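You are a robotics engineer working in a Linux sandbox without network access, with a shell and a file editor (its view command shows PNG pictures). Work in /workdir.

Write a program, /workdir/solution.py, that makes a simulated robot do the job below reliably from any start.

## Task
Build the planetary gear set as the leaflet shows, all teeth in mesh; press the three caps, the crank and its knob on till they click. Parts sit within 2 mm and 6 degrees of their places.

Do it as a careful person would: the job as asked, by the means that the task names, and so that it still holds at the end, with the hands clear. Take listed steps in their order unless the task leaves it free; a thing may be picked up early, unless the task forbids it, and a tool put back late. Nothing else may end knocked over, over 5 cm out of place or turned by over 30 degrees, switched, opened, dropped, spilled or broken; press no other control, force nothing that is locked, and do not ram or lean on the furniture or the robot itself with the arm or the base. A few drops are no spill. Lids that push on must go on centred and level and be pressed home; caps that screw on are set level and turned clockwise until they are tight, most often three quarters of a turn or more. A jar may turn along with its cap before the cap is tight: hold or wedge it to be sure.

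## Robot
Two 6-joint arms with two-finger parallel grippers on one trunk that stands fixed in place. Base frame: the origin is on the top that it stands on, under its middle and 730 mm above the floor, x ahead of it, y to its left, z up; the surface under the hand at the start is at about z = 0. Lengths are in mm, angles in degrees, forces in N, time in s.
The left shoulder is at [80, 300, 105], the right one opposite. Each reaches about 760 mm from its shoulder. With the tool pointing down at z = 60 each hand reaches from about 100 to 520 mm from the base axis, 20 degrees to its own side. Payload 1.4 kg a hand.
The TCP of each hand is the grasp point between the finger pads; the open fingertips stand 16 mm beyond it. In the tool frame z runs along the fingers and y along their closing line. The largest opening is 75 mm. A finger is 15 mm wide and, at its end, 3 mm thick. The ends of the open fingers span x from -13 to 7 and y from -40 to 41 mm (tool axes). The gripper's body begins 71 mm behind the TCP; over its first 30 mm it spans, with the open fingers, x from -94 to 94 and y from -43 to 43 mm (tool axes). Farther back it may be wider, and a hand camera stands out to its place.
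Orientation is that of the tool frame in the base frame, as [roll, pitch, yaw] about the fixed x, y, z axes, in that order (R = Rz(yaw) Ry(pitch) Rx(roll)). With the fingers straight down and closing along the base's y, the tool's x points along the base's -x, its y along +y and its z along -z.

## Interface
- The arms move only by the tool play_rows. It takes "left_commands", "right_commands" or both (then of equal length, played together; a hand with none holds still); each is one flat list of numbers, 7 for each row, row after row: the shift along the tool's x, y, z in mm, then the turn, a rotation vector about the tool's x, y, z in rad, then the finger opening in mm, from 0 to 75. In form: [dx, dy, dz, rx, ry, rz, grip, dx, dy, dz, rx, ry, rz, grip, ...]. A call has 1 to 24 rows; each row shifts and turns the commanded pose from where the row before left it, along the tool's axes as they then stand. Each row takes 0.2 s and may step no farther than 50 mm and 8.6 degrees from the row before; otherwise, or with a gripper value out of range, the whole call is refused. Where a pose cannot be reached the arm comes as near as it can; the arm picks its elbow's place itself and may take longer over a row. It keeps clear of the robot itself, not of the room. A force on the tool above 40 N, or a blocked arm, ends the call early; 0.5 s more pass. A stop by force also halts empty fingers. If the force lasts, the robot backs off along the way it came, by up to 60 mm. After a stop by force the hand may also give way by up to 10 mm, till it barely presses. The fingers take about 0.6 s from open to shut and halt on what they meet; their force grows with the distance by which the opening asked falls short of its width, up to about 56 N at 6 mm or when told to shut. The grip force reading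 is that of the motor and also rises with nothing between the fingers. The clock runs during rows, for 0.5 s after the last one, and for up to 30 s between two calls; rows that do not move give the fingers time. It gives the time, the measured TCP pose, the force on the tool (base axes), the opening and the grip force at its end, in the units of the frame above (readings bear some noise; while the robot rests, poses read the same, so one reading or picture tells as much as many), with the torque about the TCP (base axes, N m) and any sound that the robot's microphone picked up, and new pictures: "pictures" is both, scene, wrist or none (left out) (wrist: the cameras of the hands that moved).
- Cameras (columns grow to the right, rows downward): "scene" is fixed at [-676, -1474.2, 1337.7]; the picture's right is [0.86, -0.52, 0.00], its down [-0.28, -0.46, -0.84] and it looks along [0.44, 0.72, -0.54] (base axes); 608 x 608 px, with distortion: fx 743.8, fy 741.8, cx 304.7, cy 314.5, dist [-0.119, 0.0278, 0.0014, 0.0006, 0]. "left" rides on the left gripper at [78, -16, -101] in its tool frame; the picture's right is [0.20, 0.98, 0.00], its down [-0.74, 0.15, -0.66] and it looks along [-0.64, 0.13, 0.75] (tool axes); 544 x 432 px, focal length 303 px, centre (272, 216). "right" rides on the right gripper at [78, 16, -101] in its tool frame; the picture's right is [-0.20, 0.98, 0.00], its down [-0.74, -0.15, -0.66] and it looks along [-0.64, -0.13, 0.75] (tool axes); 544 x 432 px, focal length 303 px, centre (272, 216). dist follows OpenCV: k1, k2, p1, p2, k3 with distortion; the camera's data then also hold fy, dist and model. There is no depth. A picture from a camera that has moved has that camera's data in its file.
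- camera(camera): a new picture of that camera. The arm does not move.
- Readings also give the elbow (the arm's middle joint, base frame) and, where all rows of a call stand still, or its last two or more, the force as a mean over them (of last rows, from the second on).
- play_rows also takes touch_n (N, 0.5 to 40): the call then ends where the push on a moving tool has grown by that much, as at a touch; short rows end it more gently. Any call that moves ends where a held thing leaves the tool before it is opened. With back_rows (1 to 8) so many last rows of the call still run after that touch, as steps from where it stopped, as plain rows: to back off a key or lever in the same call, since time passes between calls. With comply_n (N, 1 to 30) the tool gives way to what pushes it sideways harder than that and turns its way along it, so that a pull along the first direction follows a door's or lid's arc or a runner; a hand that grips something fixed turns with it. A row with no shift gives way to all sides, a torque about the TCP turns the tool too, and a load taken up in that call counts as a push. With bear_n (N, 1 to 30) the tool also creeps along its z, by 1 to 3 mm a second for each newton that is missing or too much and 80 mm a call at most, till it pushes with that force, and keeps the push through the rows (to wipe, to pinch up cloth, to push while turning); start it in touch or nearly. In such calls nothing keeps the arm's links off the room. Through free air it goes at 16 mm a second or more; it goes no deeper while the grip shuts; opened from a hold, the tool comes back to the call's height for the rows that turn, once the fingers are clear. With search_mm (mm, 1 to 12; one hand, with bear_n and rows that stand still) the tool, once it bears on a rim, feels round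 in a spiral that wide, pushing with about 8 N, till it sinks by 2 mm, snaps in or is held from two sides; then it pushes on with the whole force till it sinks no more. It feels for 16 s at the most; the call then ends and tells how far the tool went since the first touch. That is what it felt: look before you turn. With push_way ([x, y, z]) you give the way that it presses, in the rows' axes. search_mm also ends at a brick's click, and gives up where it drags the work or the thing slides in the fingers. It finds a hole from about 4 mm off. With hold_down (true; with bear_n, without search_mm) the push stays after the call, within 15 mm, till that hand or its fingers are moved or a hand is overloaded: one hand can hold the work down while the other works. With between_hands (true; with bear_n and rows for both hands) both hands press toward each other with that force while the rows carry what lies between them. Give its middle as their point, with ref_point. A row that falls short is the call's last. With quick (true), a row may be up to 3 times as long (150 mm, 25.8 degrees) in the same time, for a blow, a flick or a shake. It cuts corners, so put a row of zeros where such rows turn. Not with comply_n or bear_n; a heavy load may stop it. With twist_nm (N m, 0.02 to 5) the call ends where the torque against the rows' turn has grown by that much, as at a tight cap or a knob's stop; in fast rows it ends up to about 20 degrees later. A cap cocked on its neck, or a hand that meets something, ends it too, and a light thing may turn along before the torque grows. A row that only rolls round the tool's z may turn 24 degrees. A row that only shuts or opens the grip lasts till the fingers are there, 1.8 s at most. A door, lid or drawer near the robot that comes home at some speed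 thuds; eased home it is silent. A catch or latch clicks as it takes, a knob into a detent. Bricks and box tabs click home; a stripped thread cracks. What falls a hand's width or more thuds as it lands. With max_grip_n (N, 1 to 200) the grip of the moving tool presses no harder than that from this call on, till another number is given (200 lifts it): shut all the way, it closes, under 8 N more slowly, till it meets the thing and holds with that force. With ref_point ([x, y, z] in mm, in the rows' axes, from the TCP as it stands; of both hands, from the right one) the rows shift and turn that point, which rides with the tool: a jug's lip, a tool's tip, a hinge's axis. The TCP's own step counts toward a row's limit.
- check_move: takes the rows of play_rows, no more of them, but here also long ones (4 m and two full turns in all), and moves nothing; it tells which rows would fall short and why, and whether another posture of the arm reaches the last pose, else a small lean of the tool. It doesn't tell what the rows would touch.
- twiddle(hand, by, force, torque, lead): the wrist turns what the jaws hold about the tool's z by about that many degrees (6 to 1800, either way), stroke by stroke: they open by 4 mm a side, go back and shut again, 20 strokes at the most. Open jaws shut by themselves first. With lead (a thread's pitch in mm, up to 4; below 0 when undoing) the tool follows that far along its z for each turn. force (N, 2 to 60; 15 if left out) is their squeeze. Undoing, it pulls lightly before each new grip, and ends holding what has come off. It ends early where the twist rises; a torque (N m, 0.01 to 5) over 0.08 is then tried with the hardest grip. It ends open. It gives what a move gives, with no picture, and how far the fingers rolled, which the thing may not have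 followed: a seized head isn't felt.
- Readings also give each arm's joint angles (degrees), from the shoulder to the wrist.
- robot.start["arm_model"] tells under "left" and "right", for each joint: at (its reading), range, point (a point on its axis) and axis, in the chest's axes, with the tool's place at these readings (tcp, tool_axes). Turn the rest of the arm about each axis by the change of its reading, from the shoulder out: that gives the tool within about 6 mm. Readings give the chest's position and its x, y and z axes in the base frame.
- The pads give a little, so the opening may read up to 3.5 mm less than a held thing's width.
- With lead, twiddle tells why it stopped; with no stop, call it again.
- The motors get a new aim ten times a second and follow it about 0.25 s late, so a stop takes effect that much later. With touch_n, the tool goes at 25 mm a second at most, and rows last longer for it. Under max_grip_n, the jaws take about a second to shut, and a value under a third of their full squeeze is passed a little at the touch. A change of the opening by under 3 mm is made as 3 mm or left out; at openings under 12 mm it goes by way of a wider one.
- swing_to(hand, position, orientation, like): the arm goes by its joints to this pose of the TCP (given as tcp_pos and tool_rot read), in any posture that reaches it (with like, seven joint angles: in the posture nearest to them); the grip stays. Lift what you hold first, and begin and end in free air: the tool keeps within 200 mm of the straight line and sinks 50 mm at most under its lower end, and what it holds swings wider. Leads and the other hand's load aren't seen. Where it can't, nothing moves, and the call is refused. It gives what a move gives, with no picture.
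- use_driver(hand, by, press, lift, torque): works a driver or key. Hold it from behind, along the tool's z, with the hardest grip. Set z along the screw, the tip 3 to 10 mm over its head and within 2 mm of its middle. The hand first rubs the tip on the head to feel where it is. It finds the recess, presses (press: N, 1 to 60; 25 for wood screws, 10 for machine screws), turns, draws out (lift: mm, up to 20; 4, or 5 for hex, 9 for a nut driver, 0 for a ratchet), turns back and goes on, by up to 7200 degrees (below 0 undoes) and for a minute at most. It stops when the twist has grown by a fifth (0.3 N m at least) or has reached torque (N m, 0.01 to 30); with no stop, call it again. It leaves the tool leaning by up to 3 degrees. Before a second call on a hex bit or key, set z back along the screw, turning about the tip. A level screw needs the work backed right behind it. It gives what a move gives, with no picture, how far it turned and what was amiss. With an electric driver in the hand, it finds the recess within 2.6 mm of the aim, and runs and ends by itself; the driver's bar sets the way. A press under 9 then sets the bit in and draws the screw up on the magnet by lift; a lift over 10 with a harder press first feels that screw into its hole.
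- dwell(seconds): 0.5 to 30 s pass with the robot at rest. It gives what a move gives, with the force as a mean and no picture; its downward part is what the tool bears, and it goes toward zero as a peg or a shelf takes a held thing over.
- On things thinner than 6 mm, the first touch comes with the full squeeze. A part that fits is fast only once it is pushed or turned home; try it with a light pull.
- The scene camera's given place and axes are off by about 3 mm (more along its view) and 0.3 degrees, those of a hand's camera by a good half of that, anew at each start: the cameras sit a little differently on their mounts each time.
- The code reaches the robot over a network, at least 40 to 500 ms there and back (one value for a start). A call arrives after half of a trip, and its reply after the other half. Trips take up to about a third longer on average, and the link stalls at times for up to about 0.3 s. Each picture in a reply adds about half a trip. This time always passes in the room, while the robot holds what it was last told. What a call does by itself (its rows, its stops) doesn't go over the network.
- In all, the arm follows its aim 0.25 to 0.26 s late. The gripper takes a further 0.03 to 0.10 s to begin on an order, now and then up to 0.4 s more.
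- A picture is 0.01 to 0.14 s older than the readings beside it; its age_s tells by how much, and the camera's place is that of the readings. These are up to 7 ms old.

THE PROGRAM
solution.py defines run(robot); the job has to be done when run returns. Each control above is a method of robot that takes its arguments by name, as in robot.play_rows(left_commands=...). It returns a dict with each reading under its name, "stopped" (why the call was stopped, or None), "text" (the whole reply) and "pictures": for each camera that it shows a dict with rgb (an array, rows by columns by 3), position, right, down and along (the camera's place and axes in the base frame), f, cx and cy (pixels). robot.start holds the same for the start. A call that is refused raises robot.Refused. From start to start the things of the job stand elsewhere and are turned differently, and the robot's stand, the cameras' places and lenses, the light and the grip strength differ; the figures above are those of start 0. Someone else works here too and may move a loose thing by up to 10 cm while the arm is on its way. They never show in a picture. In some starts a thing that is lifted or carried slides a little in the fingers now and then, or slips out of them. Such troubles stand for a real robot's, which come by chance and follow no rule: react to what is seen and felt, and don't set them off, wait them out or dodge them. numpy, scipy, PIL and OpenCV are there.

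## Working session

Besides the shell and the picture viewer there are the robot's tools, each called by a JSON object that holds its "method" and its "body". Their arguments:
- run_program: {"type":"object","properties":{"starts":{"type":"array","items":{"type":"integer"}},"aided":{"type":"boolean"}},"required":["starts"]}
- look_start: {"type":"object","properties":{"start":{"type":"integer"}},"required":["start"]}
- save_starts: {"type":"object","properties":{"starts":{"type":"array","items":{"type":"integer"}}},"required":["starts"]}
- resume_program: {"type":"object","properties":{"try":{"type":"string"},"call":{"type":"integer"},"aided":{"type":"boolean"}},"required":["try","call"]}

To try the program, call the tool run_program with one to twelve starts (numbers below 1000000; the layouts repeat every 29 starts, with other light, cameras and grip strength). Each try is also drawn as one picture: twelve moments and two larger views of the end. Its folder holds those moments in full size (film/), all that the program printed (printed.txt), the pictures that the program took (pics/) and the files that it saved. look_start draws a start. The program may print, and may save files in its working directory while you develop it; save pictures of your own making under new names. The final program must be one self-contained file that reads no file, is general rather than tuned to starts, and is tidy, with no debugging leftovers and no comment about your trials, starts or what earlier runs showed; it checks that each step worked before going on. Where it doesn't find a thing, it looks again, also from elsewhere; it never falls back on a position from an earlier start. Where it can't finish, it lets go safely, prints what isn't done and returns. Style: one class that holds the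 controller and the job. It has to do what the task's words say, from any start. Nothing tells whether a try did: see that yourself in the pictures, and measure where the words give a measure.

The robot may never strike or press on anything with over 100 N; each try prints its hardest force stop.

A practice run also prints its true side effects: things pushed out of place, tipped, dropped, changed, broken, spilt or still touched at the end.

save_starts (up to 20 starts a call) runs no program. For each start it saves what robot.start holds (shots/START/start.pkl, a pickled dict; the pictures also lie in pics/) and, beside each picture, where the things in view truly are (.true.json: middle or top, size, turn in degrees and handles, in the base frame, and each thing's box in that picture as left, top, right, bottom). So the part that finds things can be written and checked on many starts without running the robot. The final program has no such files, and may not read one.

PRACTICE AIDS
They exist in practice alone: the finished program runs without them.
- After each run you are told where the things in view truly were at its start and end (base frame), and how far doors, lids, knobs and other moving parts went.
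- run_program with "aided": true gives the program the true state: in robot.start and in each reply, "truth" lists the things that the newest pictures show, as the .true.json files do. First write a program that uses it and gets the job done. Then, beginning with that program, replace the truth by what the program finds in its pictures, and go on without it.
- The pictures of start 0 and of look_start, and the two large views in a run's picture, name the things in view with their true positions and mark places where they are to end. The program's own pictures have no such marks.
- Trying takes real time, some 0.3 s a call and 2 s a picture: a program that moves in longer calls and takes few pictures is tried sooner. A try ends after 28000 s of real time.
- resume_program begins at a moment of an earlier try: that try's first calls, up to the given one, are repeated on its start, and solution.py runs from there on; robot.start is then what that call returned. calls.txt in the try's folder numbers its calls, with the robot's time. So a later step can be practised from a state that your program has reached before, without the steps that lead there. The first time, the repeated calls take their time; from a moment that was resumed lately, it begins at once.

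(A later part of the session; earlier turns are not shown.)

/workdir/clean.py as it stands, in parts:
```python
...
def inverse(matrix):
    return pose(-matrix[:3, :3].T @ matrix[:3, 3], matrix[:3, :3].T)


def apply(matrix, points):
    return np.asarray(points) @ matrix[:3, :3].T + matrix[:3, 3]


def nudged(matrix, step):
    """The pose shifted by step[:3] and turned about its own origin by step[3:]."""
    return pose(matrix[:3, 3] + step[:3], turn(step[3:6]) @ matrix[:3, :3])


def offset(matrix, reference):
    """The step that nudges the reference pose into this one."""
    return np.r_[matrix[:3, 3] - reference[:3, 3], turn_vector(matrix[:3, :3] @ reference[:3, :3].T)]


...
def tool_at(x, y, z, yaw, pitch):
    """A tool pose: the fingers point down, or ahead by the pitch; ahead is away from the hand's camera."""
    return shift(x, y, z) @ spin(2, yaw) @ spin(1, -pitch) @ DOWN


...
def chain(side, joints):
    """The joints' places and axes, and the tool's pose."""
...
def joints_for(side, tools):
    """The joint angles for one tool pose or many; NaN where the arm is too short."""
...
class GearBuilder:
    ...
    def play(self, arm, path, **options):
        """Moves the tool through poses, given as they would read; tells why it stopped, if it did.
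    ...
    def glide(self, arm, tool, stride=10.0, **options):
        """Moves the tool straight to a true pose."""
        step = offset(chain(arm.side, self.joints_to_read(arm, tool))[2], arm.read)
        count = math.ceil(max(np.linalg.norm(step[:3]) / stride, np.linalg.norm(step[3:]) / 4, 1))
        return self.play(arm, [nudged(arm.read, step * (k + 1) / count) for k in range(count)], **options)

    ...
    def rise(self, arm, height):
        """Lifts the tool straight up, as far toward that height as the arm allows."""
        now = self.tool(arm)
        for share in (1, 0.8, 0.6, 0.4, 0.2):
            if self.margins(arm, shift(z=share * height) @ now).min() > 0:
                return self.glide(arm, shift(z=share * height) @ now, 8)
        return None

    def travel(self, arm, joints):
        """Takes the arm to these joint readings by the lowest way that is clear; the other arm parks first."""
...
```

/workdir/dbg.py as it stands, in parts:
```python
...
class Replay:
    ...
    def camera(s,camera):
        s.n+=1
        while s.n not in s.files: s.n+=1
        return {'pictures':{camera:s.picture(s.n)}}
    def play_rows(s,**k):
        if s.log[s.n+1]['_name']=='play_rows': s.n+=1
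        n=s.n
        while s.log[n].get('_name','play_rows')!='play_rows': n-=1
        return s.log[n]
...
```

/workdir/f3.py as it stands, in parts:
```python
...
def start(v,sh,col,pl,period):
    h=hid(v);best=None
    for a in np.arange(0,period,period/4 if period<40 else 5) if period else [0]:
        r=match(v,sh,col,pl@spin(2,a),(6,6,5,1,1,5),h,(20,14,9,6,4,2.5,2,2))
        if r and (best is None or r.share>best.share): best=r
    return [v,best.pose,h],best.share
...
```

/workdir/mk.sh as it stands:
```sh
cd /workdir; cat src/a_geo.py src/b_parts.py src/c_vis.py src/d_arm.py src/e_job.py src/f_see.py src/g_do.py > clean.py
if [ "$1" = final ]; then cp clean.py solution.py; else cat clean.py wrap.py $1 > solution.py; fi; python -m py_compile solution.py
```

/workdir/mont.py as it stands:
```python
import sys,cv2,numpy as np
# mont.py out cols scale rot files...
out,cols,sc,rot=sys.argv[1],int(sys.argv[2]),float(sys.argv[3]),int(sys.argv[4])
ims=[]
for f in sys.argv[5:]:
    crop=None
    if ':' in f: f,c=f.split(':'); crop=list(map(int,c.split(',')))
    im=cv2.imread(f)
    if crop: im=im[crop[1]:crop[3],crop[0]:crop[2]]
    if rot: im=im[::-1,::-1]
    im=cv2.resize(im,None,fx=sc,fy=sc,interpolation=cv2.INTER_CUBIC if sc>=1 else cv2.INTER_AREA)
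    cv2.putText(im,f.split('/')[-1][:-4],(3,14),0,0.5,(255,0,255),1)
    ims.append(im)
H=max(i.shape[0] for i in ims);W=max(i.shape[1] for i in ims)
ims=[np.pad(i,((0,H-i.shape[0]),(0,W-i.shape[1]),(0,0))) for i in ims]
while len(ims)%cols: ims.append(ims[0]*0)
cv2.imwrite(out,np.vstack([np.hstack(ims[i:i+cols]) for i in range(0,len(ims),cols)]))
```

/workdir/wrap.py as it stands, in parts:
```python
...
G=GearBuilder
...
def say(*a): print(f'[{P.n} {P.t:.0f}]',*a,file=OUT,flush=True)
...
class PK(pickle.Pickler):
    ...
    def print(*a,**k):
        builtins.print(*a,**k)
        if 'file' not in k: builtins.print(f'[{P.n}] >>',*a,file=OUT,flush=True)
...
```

```bash
cd /workdir && rm v/a.png; head -3 runs/013_start3/calls.txt; cut -c1-150 runs/013_start3/dev.txt | head -8; ls runs/013_start3/pics/*.png | xargs -n1 basename| tail -12 | tr '\n' ' '; cd runs/013_start3/pics; python /workdir/mont.py /workdir/v/a.png 3 2.2 1 $(ls *left.png | tail -9 | sed -n '2p;3p;6p;7p;8p;9p' | sed 's/$/:172,70,372,250/')
```

```text
1 2.0 s play_rows
2 2.2 s camera
3 5.3 s play_rows
[405 0] PLAN pin cap (322.9,0.9,0.0 h24.7 t0.0) left (322,0,18 yaw25 pitch-0) rest None cpu 1
[410 562]   find (321.2,0.4,0.0 h27.5 t0.0) moved 1.7 
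[414 566]   find (321.6,0.2,0.0 h16.2 t0.0) moved 0.4 
[417 568]   find (322.0,0.4,0.0 h26.1 t0.0) moved 0.5 
[422 574]   load [-2.68  0.63  3.24 -0.25  4.48 -1.48] o 12.9 
[426 583]   load [-0.17  0.04  0.02 -0.01  0.13 -0.11] o 12.5 
[426 583]   set (410.2,110.4,-0.1 h11.9 t0.2) 0.93/97 0.90/396 0.94/66 0.67/73 0.77/66 0.93/27 0.75/179 [23.8, -152.3, 145.0, -3.1, 17.9, 120.4] 
[432 588]   load [ 0.14 -0.13  0.01  0.03 -0.22  0.38] o 12.5 
454_left.png 458_left.png 461_left.png 466_left.png 471_left.png 477_left.png 486_left.png 493_left.png 506_left.png 509_left.png 512_left.png 
```

View /workdir/v/a.png

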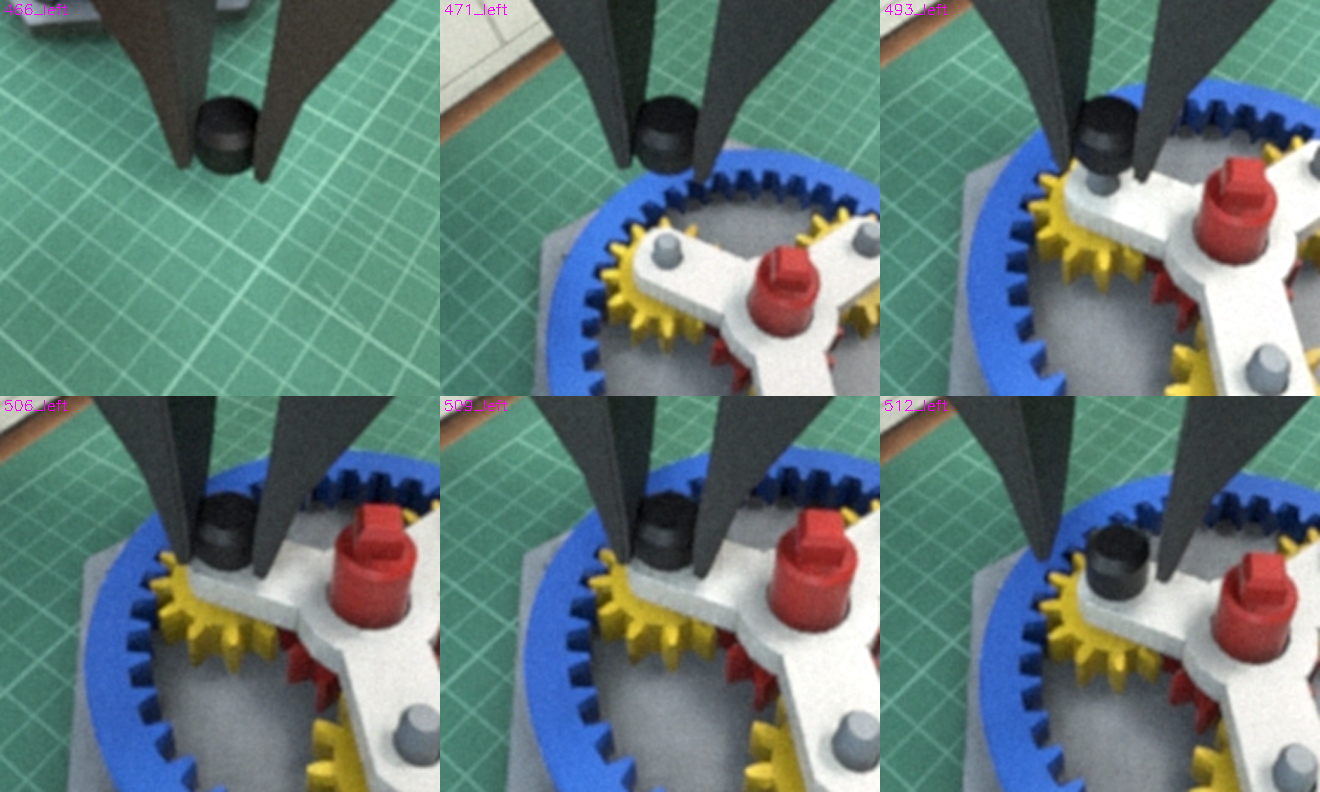

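```bash
cd /workdir && cat > solution.py <<'EOF'
import numpy as np
def run(robot):
    def T(h):
        r=robot.camera(camera=h)
        print([(x['name'][:8],x['centre'],x['size']) for x in r['truth'] if x['name'] in('gear base','pin cap','planet carrier','sun gear')])
    h='right' if robot.start['right_opening']<15 else 'left'
    T(h)
    for dz in (5,5,-15,-15,-15):
        r=robot.play_rows(**{h+'_commands':[0,0,dz/3,0,0,0,0]*3+[0]*7*2}); print(dz,r[h+'_tcp_pos'],r[h+'_wrist_force'],r.get('heard'),r['stopped'])
        if dz>0: T(h)
    T(h); print(list(r))
EOF
```

```text
(no output)
```

{"method": "resume_program", "body": {"try": "011_start3", "call": 345, "aided": true}}

```text
start 3: the program ran to its end; ended at 446 s after 9 calls; force stops 0; side effects: pg cap2 is still touched; picture: runs/014_start3/film.png
truly, at the start (base frame, mm): gear base middle [401.0, 70.0, 18.0], turned -81.0 degrees; ring gear middle [433.0, 229.0, 6.0], turned -87.0 degrees; planet gear middle [333.0, -41.0, 6.0], turned -138.0 degrees; planet gear middle [398.0, -196.0, 6.0], turned 162.0 degrees; planet gear middle [335.0, -111.0, 6.0], turned -157.0 degrees; sun gear middle [185.0, -93.0, 21.0], turned 114.0 degrees; planet carrier middle [418.0, -69.0, 4.0], turned 126.0 degrees; pin cap middle [295.0, -214.0, 6.0], turned -144.0 degrees; pin cap middle [476.0, -154.0, 6.0], turned -86.0 degrees; pin cap middle [390.0, -142.0, 6.0], turned 164.0 degrees; crank arm middle [258.0, -121.0, 9.0], turned 113.0 degrees; crank knob middle [277.0, 123.0, 7.0], turned 152.0 degrees; vise head middle [390.0, -305.0, 23.0], turned -98.0 degrees; square stem middle [485.0, -330.0, 60.0], turned -90.0 degrees; brass sleeve middle [400.0, -375.0, 18.0],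 turned -82.0 degrees; rotary crank middle [317.0, -319.0, 12.0], turned -80.0 degrees
truly, at the end (base frame, mm): gear base middle [397.0, 73.0, 18.0], turned -80.0 degrees; ring gear middle [397.0, 73.0, 15.0], turned -51.0 degrees; planet gear middle [387.0, 44.0, 15.0], turned 83.0 degrees; planet gear middle [427.0, 78.0, 15.0], turned 144.0 degrees; planet gear middle [378.0, 96.0, 15.0], turned -36.0 degrees; sun gear middle [397.0, 73.0, 30.0], turned 100.0 degrees; planet carrier middle [395.0, 66.0, 25.0], turned 160.0 degrees; pin cap middle [295.0, -214.0, 6.0], turned -144.0 degrees; pin cap middle [476.0, -154.0, 6.0], turned -86.0 degrees; pin cap middle [387.0, 44.0, 36.0], turned -70.0 degrees; crank knob middle [277.0, 123.0, 7.0], turned 152.0 degrees; gear set leaflet middle [643.0, 78.0, 133.0], turned -90.0 degrees; vise head middle [390.0, -305.0, 23.0], turned -98.0 degrees; rotary crank middle [317.0, -319.0, 12.0], turned -80.0 degrees; square stem middle [485.0, -330.0, 60.0], turned -90.0 degrees; brass sleeve middle [400.0, -375.0, 18.0], turned -82.0 degrees
[('gear bas', [397.0, 72.0, 18.0], [121.0, 140.0, 36.0]), ('sun gear', [397.0, 73.0, 30.0], [34.0, 34.0, 41.0]), ('planet c', [395.0, 66.0, 25.0], [70.0, 62.0, 8.0]), ('pin cap', [295.0, -214.0, 6.0], [14.0, 14.0, 12.0]), ('pin cap', [476.0, -154.0, 6.0], [14.0, 14.0, 12.0]), ('pin cap', [386.0, 44.0, 36.0], [14.0, 14.0, 12.0])]
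5 [383.6, 43.3, 46.3] [-3.5, -0.4, 18.7] None None
[('gear bas', [397.0, 72.0, 18.0], [121.0, 140.0, 36.0]), ('sun gear', [397.0, 73.0, 30.0], [34.0, 34.0, 41.0]), ('planet c', [395.0, 66.0, 25.0], [70.0, 62.0, 8.0]), ('pin cap', [295.0, -214.0, 6.0], [14.0, 14.0, 12.0]), ('pin cap', [476.0, -154.0, 6.0], [14.0, 14.0, 12.0]), ('pin cap', [386.0, 44.0, 36.0], [14.0, 14.0, 12.0])]
5 [383.7, 43.3, 46.1] [-4.4, -0.6, 21.9] None None
[('gear bas', [397.0, 72.0, 18.0], [121.0, 140.0, 36.0]), ('sun gear', [397.0, 73.0, 30.0], [34.0, 34.0, 41.0]), ('planet c', [395.0, 66.0, 25.0], [70.0, 62.0, 8.0]), ('pin cap', [295.0, -214.0, 6.0], [14.0, 14.0, 12.0]), ('pin cap', [476.0, -154.0, 6.0], [14.0, 14.0, 12.0]), ('pin cap', [387.0, 44.0, 36.0], [14.0, 14.0, 12.0])]
-15 [383.6, 43.2, 46.8] [-6.1, -4.5, 13.4] None None
-15 [384.0, 43.2, 47.8] [-6.2, -5.5, 8.8] None None
-15 [384.0, 43.1, 48.4] [-5.4, -3.4, 4.3] None None
[('gear bas', [397.0, 73.0, 18.0], [121.0, 140.0, 36.0]), ('sun gear', [397.0, 73.0, 30.0], [34.0, 34.0, 41.0]), ('planet c', [395.0, 66.0, 25.0], [70.0, 62.0, 8.0]), ('pin cap', [295.0, -214.0, 6.0], [14.0, 14.0, 12.0]), ('pin cap', [476.0, -154.0, 6.0], [14.0, 14.0, 12.0]), ('pin cap', [387.0, 44.0, 36.0], [14.0, 14.0, 12.0])]
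['stopped', 'text', 'clock', 'left_tcp_pos', 'left_tool_rot', 'left_wrist_force', 'left_mean force', 'left_moment', 'left_opening', 'left_grip_force', 'left_joint angles', 'left_elbow', 'right_tcp_pos', 'right_tool_rot', 'right_wrist_force', 'right_mean force', 'right_moment', 'right_opening', 'right_grip_force', 'right_joint angles', 'right_elbow', "right joints allow a turn about the tool's z of", 'chest position', 'chest axes', 'truth', 'pictures']
```

{"method": "resume_program", "body": {"try": "013_start3", "call": 459, "aided": true}}

```text
start 3: the program ran to its end; ended at 629 s after 9 calls; force stops 0; side effects: pg spider is still touched; pg cap0 is still touched; picture: runs/015_start3/film.png
truly, at the start (base frame, mm): gear base middle [401.0, 70.0, 18.0], turned -81.0 degrees; ring gear middle [433.0, 229.0, 6.0], turned -87.0 degrees; planet gear middle [333.0, -41.0, 6.0], turned -138.0 degrees; planet gear middle [398.0, -196.0, 6.0], turned 162.0 degrees; planet gear middle [335.0, -111.0, 6.0], turned -157.0 degrees; sun gear middle [185.0, -93.0, 21.0], turned 114.0 degrees; planet carrier middle [418.0, -69.0, 4.0], turned 126.0 degrees; pin cap middle [295.0, -214.0, 6.0], turned -144.0 degrees; pin cap middle [476.0, -154.0, 6.0], turned -86.0 degrees; pin cap middle [390.0, -142.0, 6.0], turned 164.0 degrees; crank arm middle [258.0, -121.0, 9.0], turned 113.0 degrees; crank knob middle [277.0, 123.0, 7.0], turned 152.0 degrees; vise head middle [390.0, -305.0, 23.0], turned -98.0 degrees; square stem middle [485.0, -330.0, 60.0], turned -90.0 degrees; brass sleeve middle [400.0, -375.0, 18.0], turned -82.0 degrees; rotary crank middle [317.0, -319.0, 12.0], turned -80.0 degrees
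truly, at the end (base frame, mm): gear base middle [414.0, 112.0, 18.0], turned -77.0 degrees; ring gear middle [415.0, 113.0, 15.0], turned -53.0 degrees; planet gear middle [406.0, 84.0, 15.0], turned 101.0 degrees; planet gear middle [443.0, 119.0, 15.0], turned -170.0 degrees; planet gear middle [394.0, 134.0, 15.0], turned -22.0 degrees; sun gear middle [414.0, 112.0, 30.0], turned 121.0 degrees; planet carrier middle [412.0, 106.0, 25.0], turned 163.0 degrees; pin cap middle [443.0, 119.0, 36.0], turned 130.0 degrees; pin cap middle [476.0, -154.0, 6.0], turned -86.0 degrees; pin cap middle [390.0, -142.0, 6.0], turned 164.0 degrees; crank arm middle [258.0, -121.0, 9.0], turned 113.0 degrees; crank knob middle [277.0, 123.0, 7.0], turned 152.0 degrees; knurled nut middle [320.0, -400.0, 7.0], turned 90.0 degrees; jaw shaft middle [305.0, -530.0, 24.0], turned 90.0 degrees; rotary crank middle [317.0, -319.0, 12.0], turned -80.0 degrees; gear set leaflet middle [643.0, 78.0, 133.0], turned -90.0 degrees
[('gear bas', [414.0, 112.0, 18.0], [121.0, 140.0, 36.0]), ('sun gear', [414.0, 112.0, 30.0], [34.0, 34.0, 41.0]), ('planet c', [412.0, 106.0, 25.0], [70.0, 62.0, 8.0]), ('pin cap', [443.0, 119.0, 36.0], [14.0, 14.0, 12.0]), ('pin cap', [476.0, -154.0, 6.0], [14.0, 14.0, 12.0]), ('pin cap', [390.0, -142.0, 6.0], [14.0, 14.0, 12.0])]
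5 [438.8, 120.9, 39.1] [-3.6, 1.7, 29.4] None None
[('gear bas', [414.0, 112.0, 18.0], [121.0, 140.0, 36.0]), ('sun gear', [414.0, 112.0, 30.0], [34.0, 34.0, 41.0]), ('planet c', [412.0, 106.0, 25.0], [70.0, 62.0, 8.0]), ('pin cap', [443.0, 119.0, 36.0], [14.0, 14.0, 12.0]), ('pin cap', [476.0, -154.0, 6.0], [14.0, 14.0, 12.0]), ('pin cap', [390.0, -142.0, 6.0], [14.0, 14.0, 12.0])]
5 [438.5, 120.9, 36.4] [-4.8, 0.9, 29.5] None None
[('gear bas', [414.0, 112.0, 18.0], [121.0, 140.0, 36.0]), ('sun gear', [414.0, 112.0, 30.0], [34.0, 34.0, 41.0]), ('planet c', [412.0, 106.0, 25.0], [70.0, 62.0, 8.0]), ('pin cap', [443.0, 119.0, 36.0], [14.0, 14.0, 12.0]), ('pin cap', [476.0, -154.0, 6.0], [14.0, 14.0, 12.0]), ('pin cap', [390.0, -142.0, 6.0], [14.0, 14.0, 12.0])]
-15 [440.2, 120.5, 42.3] [-3.5, 0.2, 25.5] None None
-15 [440.2, 120.6, 43.1] [-5.3, 0.9, 18.9] None None
-15 [440.3, 120.8, 43.8] [-5.3, 1.0, 12.7] None None
[('gear bas', [414.0, 112.0, 18.0], [121.0, 140.0, 36.0]), ('sun gear', [414.0, 112.0, 30.0], [34.0, 34.0, 41.0]), ('planet c', [412.0, 106.0, 25.0], [70.0, 62.0, 8.0]), ('pin cap', [443.0, 119.0, 36.0], [14.0, 14.0, 12.0]), ('pin cap', [476.0, -154.0, 6.0], [14.0, 14.0, 12.0]), ('pin cap', [390.0, -142.0, 6.0], [14.0, 14.0, 12.0])]
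['stopped', 'text', 'clock', 'left_tcp_pos', 'left_tool_rot', 'left_wrist_force', 'left_mean force', 'left_moment', 'left_opening', 'left_grip_force', 'left_joint angles', 'left_elbow', 'right_tcp_pos', 'right_tool_rot', 'right_wrist_force', 'right_mean force', 'right_moment', 'right_opening', 'right_grip_force', 'right_joint angles', 'right_elbow', "left joints allow a turn about the tool's z of", 'chest position', 'chest axes', 'truth', 'pictures']
```

```bash
cd /workdir && cat > x2.py <<'EOF'

def real_run(robot):
    g=G(robot); arm=g.arms[0]; arm.grip=0
    for (x,y,yaw,pitch) in ((300,330,10,0),(330,420,70,15)):
        g.travel(arm,joints_for(1,tool_at(x,y,60,yaw,pitch)))
        g.glide(arm,tool_at(x,y,0,yaw,pitch),3,touch_n=5)
        g.play(arm,[arm.read]*3)
        kp=np.array([80,80,80,10,10,10.]); q0=joints_for(1,arm.read); cmd=q0.copy()
        for F in ((0,0,4),(0,0,10),(0,0,20),(0,0,26),(3,0,20),(0,3,20),(0,0,10),(0,0,0)):
            pl,ax,t=chain(1,q0); tip=apply(t,[0,0,15]); tau=np.cross(ax,tip-pl)@-np.array(F)/1000
            new=q0+np.degrees(tau/kp); st=inverse(chain(1,cmd)[2])@chain(1,new)[2]; cmd=new
            r=offset(st,np.eye(4)); g.play(arm,[arm.read@nudged(np.eye(4),r*k/4) for k in (1,2,3,4,4,4,4)])
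            q=joints_for(1,arm.read); Fm=np.array(g.reply['left_mean force']); M=np.array(g.reply['left_moment'])
            tau_r=np.cross(ax,t[:3,3]-pl)@Fm/1000+ax@M
            say(F,'F',Fm,'q-c',q-cmd,'tau',tau_r,'kp',(tau_r/np.radians(q-cmd)).round(),'moved',offset(arm.read,t).round(1))
        g.rise(arm,40)
EOF
sh mk.sh x2.py
```

```text
(no output)
```

{"method": "run_program", "body": {"starts": [3]}}

```text
start 3: the program ran to its end; ended at 53 s after 24 calls; force stops 0; side effects: none; picture: runs/016_start3/film.png
truly, at the start (base frame, mm): gear base middle [401.0, 70.0, 18.0], turned -81.0 degrees; ring gear middle [433.0, 229.0, 6.0], turned -87.0 degrees; planet gear middle [333.0, -41.0, 6.0], turned -138.0 degrees; planet gear middle [398.0, -196.0, 6.0], turned 162.0 degrees; planet gear middle [335.0, -111.0, 6.0], turned -157.0 degrees; sun gear middle [185.0, -93.0, 21.0], turned 114.0 degrees; planet carrier middle [418.0, -69.0, 4.0], turned 126.0 degrees; pin cap middle [295.0, -214.0, 6.0], turned -144.0 degrees; pin cap middle [476.0, -154.0, 6.0], turned -86.0 degrees; pin cap middle [390.0, -142.0, 6.0], turned 164.0 degrees; crank arm middle [258.0, -121.0, 9.0], turned 113.0 degrees; crank knob middle [277.0, 123.0, 7.0], turned 152.0 degrees; vise head middle [390.0, -305.0, 23.0], turned -98.0 degrees; square stem middle [485.0, -330.0, 60.0], turned -90.0 degrees; brass sleeve middle [400.0, -375.0, 18.0], turned -82.0 degrees; rotary crank middle [317.0, -319.0, 12.0], turned -80.0 degrees
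truly, at the end (base frame, mm): gear base middle [401.0, 70.0, 18.0], turned -81.0 degrees; ring gear middle [433.0, 229.0, 6.0], turned -87.0 degrees; planet gear middle [333.0, -41.0, 6.0], turned -138.0 degrees; planet gear middle [398.0, -196.0, 6.0], turned 162.0 degrees; planet gear middle [335.0, -111.0, 6.0], turned -157.0 degrees; sun gear middle [185.0, -93.0, 21.0], turned 114.0 degrees; planet carrier middle [418.0, -69.0, 4.0], turned 126.0 degrees; pin cap middle [295.0, -214.0, 6.0], turned -144.0 degrees; pin cap middle [476.0, -154.0, 6.0], turned -86.0 degrees; pin cap middle [390.0, -142.0, 6.0], turned 164.0 degrees; crank arm middle [258.0, -121.0, 9.0], turned 113.0 degrees; crank knob middle [277.0, 123.0, 7.0], turned 152.0 degrees; vise head middle [390.0, -305.0, 23.0], turned -98.0 degrees; square stem middle [485.0, -330.0, 60.0], turned -90.0 degrees; brass sleeve middle [400.0, -375.0, 18.0], turned -82.0 degrees; rotary crank middle [317.0, -319.0, 12.0], turned -80.0 degrees
```

```bash
cd /workdir && cut -c1-230 runs/016_start3/dev.txt
```

```text
[2 8]       ['touch_n'] 21 z 15.8 F [0.2, -0.5, 1.0] o 0.0 stopped in row 18 (left hand): the force on the tool changed by as much as was asked; the commanded pose now lies on the row's line, as far along as the tool got stopped i
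[4 11] (0, 0, 4) F [1.36 0.01 5.  ] q-c [-0.01 -0.59 -0.45  0.77 -0.04 -0.01] tau [ 0.08 -1.19 -1.35 -0.07 -0.04 -0.03] kp [-638.  116.  171.   -5.   63.  247.] moved [ 0.4  0.1 -0.6  0.  -0.1  0. ]
[5 13] (0, 0, 10) F [1.87 0.09 9.92] q-c [-0.01 -1.51 -1.2   2.2  -0.1  -0.01] tau [ 0.02 -2.27 -2.38  0.08 -0.01  0.02] kp [-195.   86.  114.    2.    6. -165.] moved [ 0.4  0.1 -0.9  0.  -0.1  0. ]
[6 16] (0, 0, 20) F [ 1.26  0.   19.38] q-c [ 0.08 -2.9  -2.55  4.64 -0.11  0.18] tau [ 0.05 -4.27 -3.86  0.68 -0.1  -0.  ] kp [35. 85. 87.  8. 49. -0.] moved [ 0.6 -0.1 -1.6  0.1  0.   0.1]
[7 18] (0, 0, 26) F [-0.36  0.25 24.54] q-c [ 0.04 -3.92 -3.18  5.94 -0.17  0.24] tau [-0.06 -5.29 -4.27  1.27 -0.   -0.02] kp [-80.  77.  77.  12.   0.  -6.] moved [ 0.5  0.  -2.   0.1 -0.1  0.2]
[8 20] (3, 0, 20) F [ 4.09  0.05 19.13] q-c [ 0.05 -3.26 -3.17  0.37 -0.42  0.21] tau [ 0.08 -4.51 -4.84 -0.05 -0.15  0.06] kp [96. 79. 87. -7. 21. 16.] moved [-0.6  0.5 -1.5  0.2  0.1  0.1]
[9 22] (0, 3, 20) F [ 1.13  2.04 17.96] q-c [-0.5  -3.06 -2.54  4.06  2.38 -0.73] tau [-0.45 -4.01 -3.69  0.54  0.41 -0.09] kp [51. 75. 83.  8. 10.  7.] moved [ 0.3 -1.5 -1.4 -0.5 -0.1 -0. ]
[10 24] (0, 0, 10) F [-1.06 -0.07  9.15] q-c [-0.01 -1.56 -1.14  2.08 -0.1   0.19] tau [-0.01 -1.91 -1.28  0.68 -0.02 -0.  ] kp [87. 70. 65. 19. 14. -1.] moved [ 0.6  0.  -1.   0.  -0.2  0.2]
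[11 26] (0, 0, 0) F [ 0.29 -0.34 -0.52] q-c [-0.01 -0.18  0.25 -0.27  0.01  0.19] tau [ 0.07  0.1   0.02 -0.07 -0.05  0.04] kp [-505.  -32.    4.   16. -303.   11.] moved [-0.1 -0.1 -0.3  0.  -0.2  0.2]
[14 34]       ['touch_n'] 21 z 17.9 F [2.7, 2.5, 0.2] o 0.0 stopped in row 18 (left hand): the force on the tool changed by as much as was asked; the commanded pose now lies on the row's line, as far along as the tool got stopped 
[16 38] (0, 0, 4) F [-0.35 -0.36  4.03] q-c [-0.09 -0.64 -0.66 -0.49  0.08  0.04] tau [ 0.1  -1.08 -0.82  0.05 -0.01 -0.05] kp [-62.  97.  72.  -6. -10. -68.] moved [-0.4  0.3 -1.  -0.1  0.1  0.1]
[17 40] (0, 0, 10) F [0.41 1.29 9.73] q-c [ 0.09 -1.97 -1.43 -1.32  0.3   0.21] tau [-0.3  -2.74 -2.66 -0.34  0.13  0.  ] kp [-190.   80.  107.   15.   24.    1.] moved [-0.7 -0.6 -1.6  0.   0.1  0.1]
[18 42] (0, 0, 20) F [ 0.97  0.39 18.85] q-c [-0.06 -3.94 -3.07 -2.39  0.34  0.2 ] tau [-0.01 -5.28 -4.95 -0.51  0.    0.05] kp [ 8. 77. 92. 12.  1. 14.] moved [-1.5 -0.6 -2.3 -0.2  0.2  0.2]
[19 44] (0, 0, 26) F [ 0.87  0.38 24.11] q-c [-0.22 -5.   -3.73 -3.03  0.41  0.05] tau [-0.04 -6.74 -6.21 -0.58  0.01  0.07] kp [10. 77. 95. 11.  2. 82.] moved [-4.3 -1.  -4.7 -0.4  0.7  0.2]
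[20 46] (3, 0, 20) F [ 3.14  0.43 18.61] q-c [-0.02 -3.88 -3.83 -5.78 -0.78  0.86] tau [ 0.22 -5.46 -5.66 -1.07 -0.15  0.17] kp [-688.   81.   85.   11.   11.   12.] moved [-5.  -0.3 -3.5 -0.4  1.1  0.4]
[21 48] (0, 3, 20) F [ 0.48  3.29 18.85] q-c [-0.62 -4.1  -3.29 -4.    2.88  0.01] tau [-0.79 -5.4  -5.26 -0.75  0.51 -0.07] kp [  73.   75.   92.   11.   10. -672.] moved [-2.2 -2.2 -2.4 -0.6  0.2  0.2]
[22 50] (0, 0, 10) F [-0.31 -0.07  9.42] q-c [-0.21 -1.84 -1.6  -1.14 -0.    0.14] tau [-0.05 -2.51 -2.12  0.01  0.    0.01] kp [ 13.  78.  76.  -0. -32.   4.] moved [-0.9  0.1 -1.5 -0.3  0.1  0.3]
[23 52] (0, 0, 0) F [-0.42 -0.35  0.39] q-c [-0.16 -0.05  0.21 -0.21 -0.19  0.13] tau [ 0.08 -0.04  0.11  0.14 -0.05 -0.05] kp [-30.  56.  29. -39.  14. -23.] moved [-0.3  0.1 -0.6 -0.2 -0.1  0.2]
[24 53] END cpu 1
```

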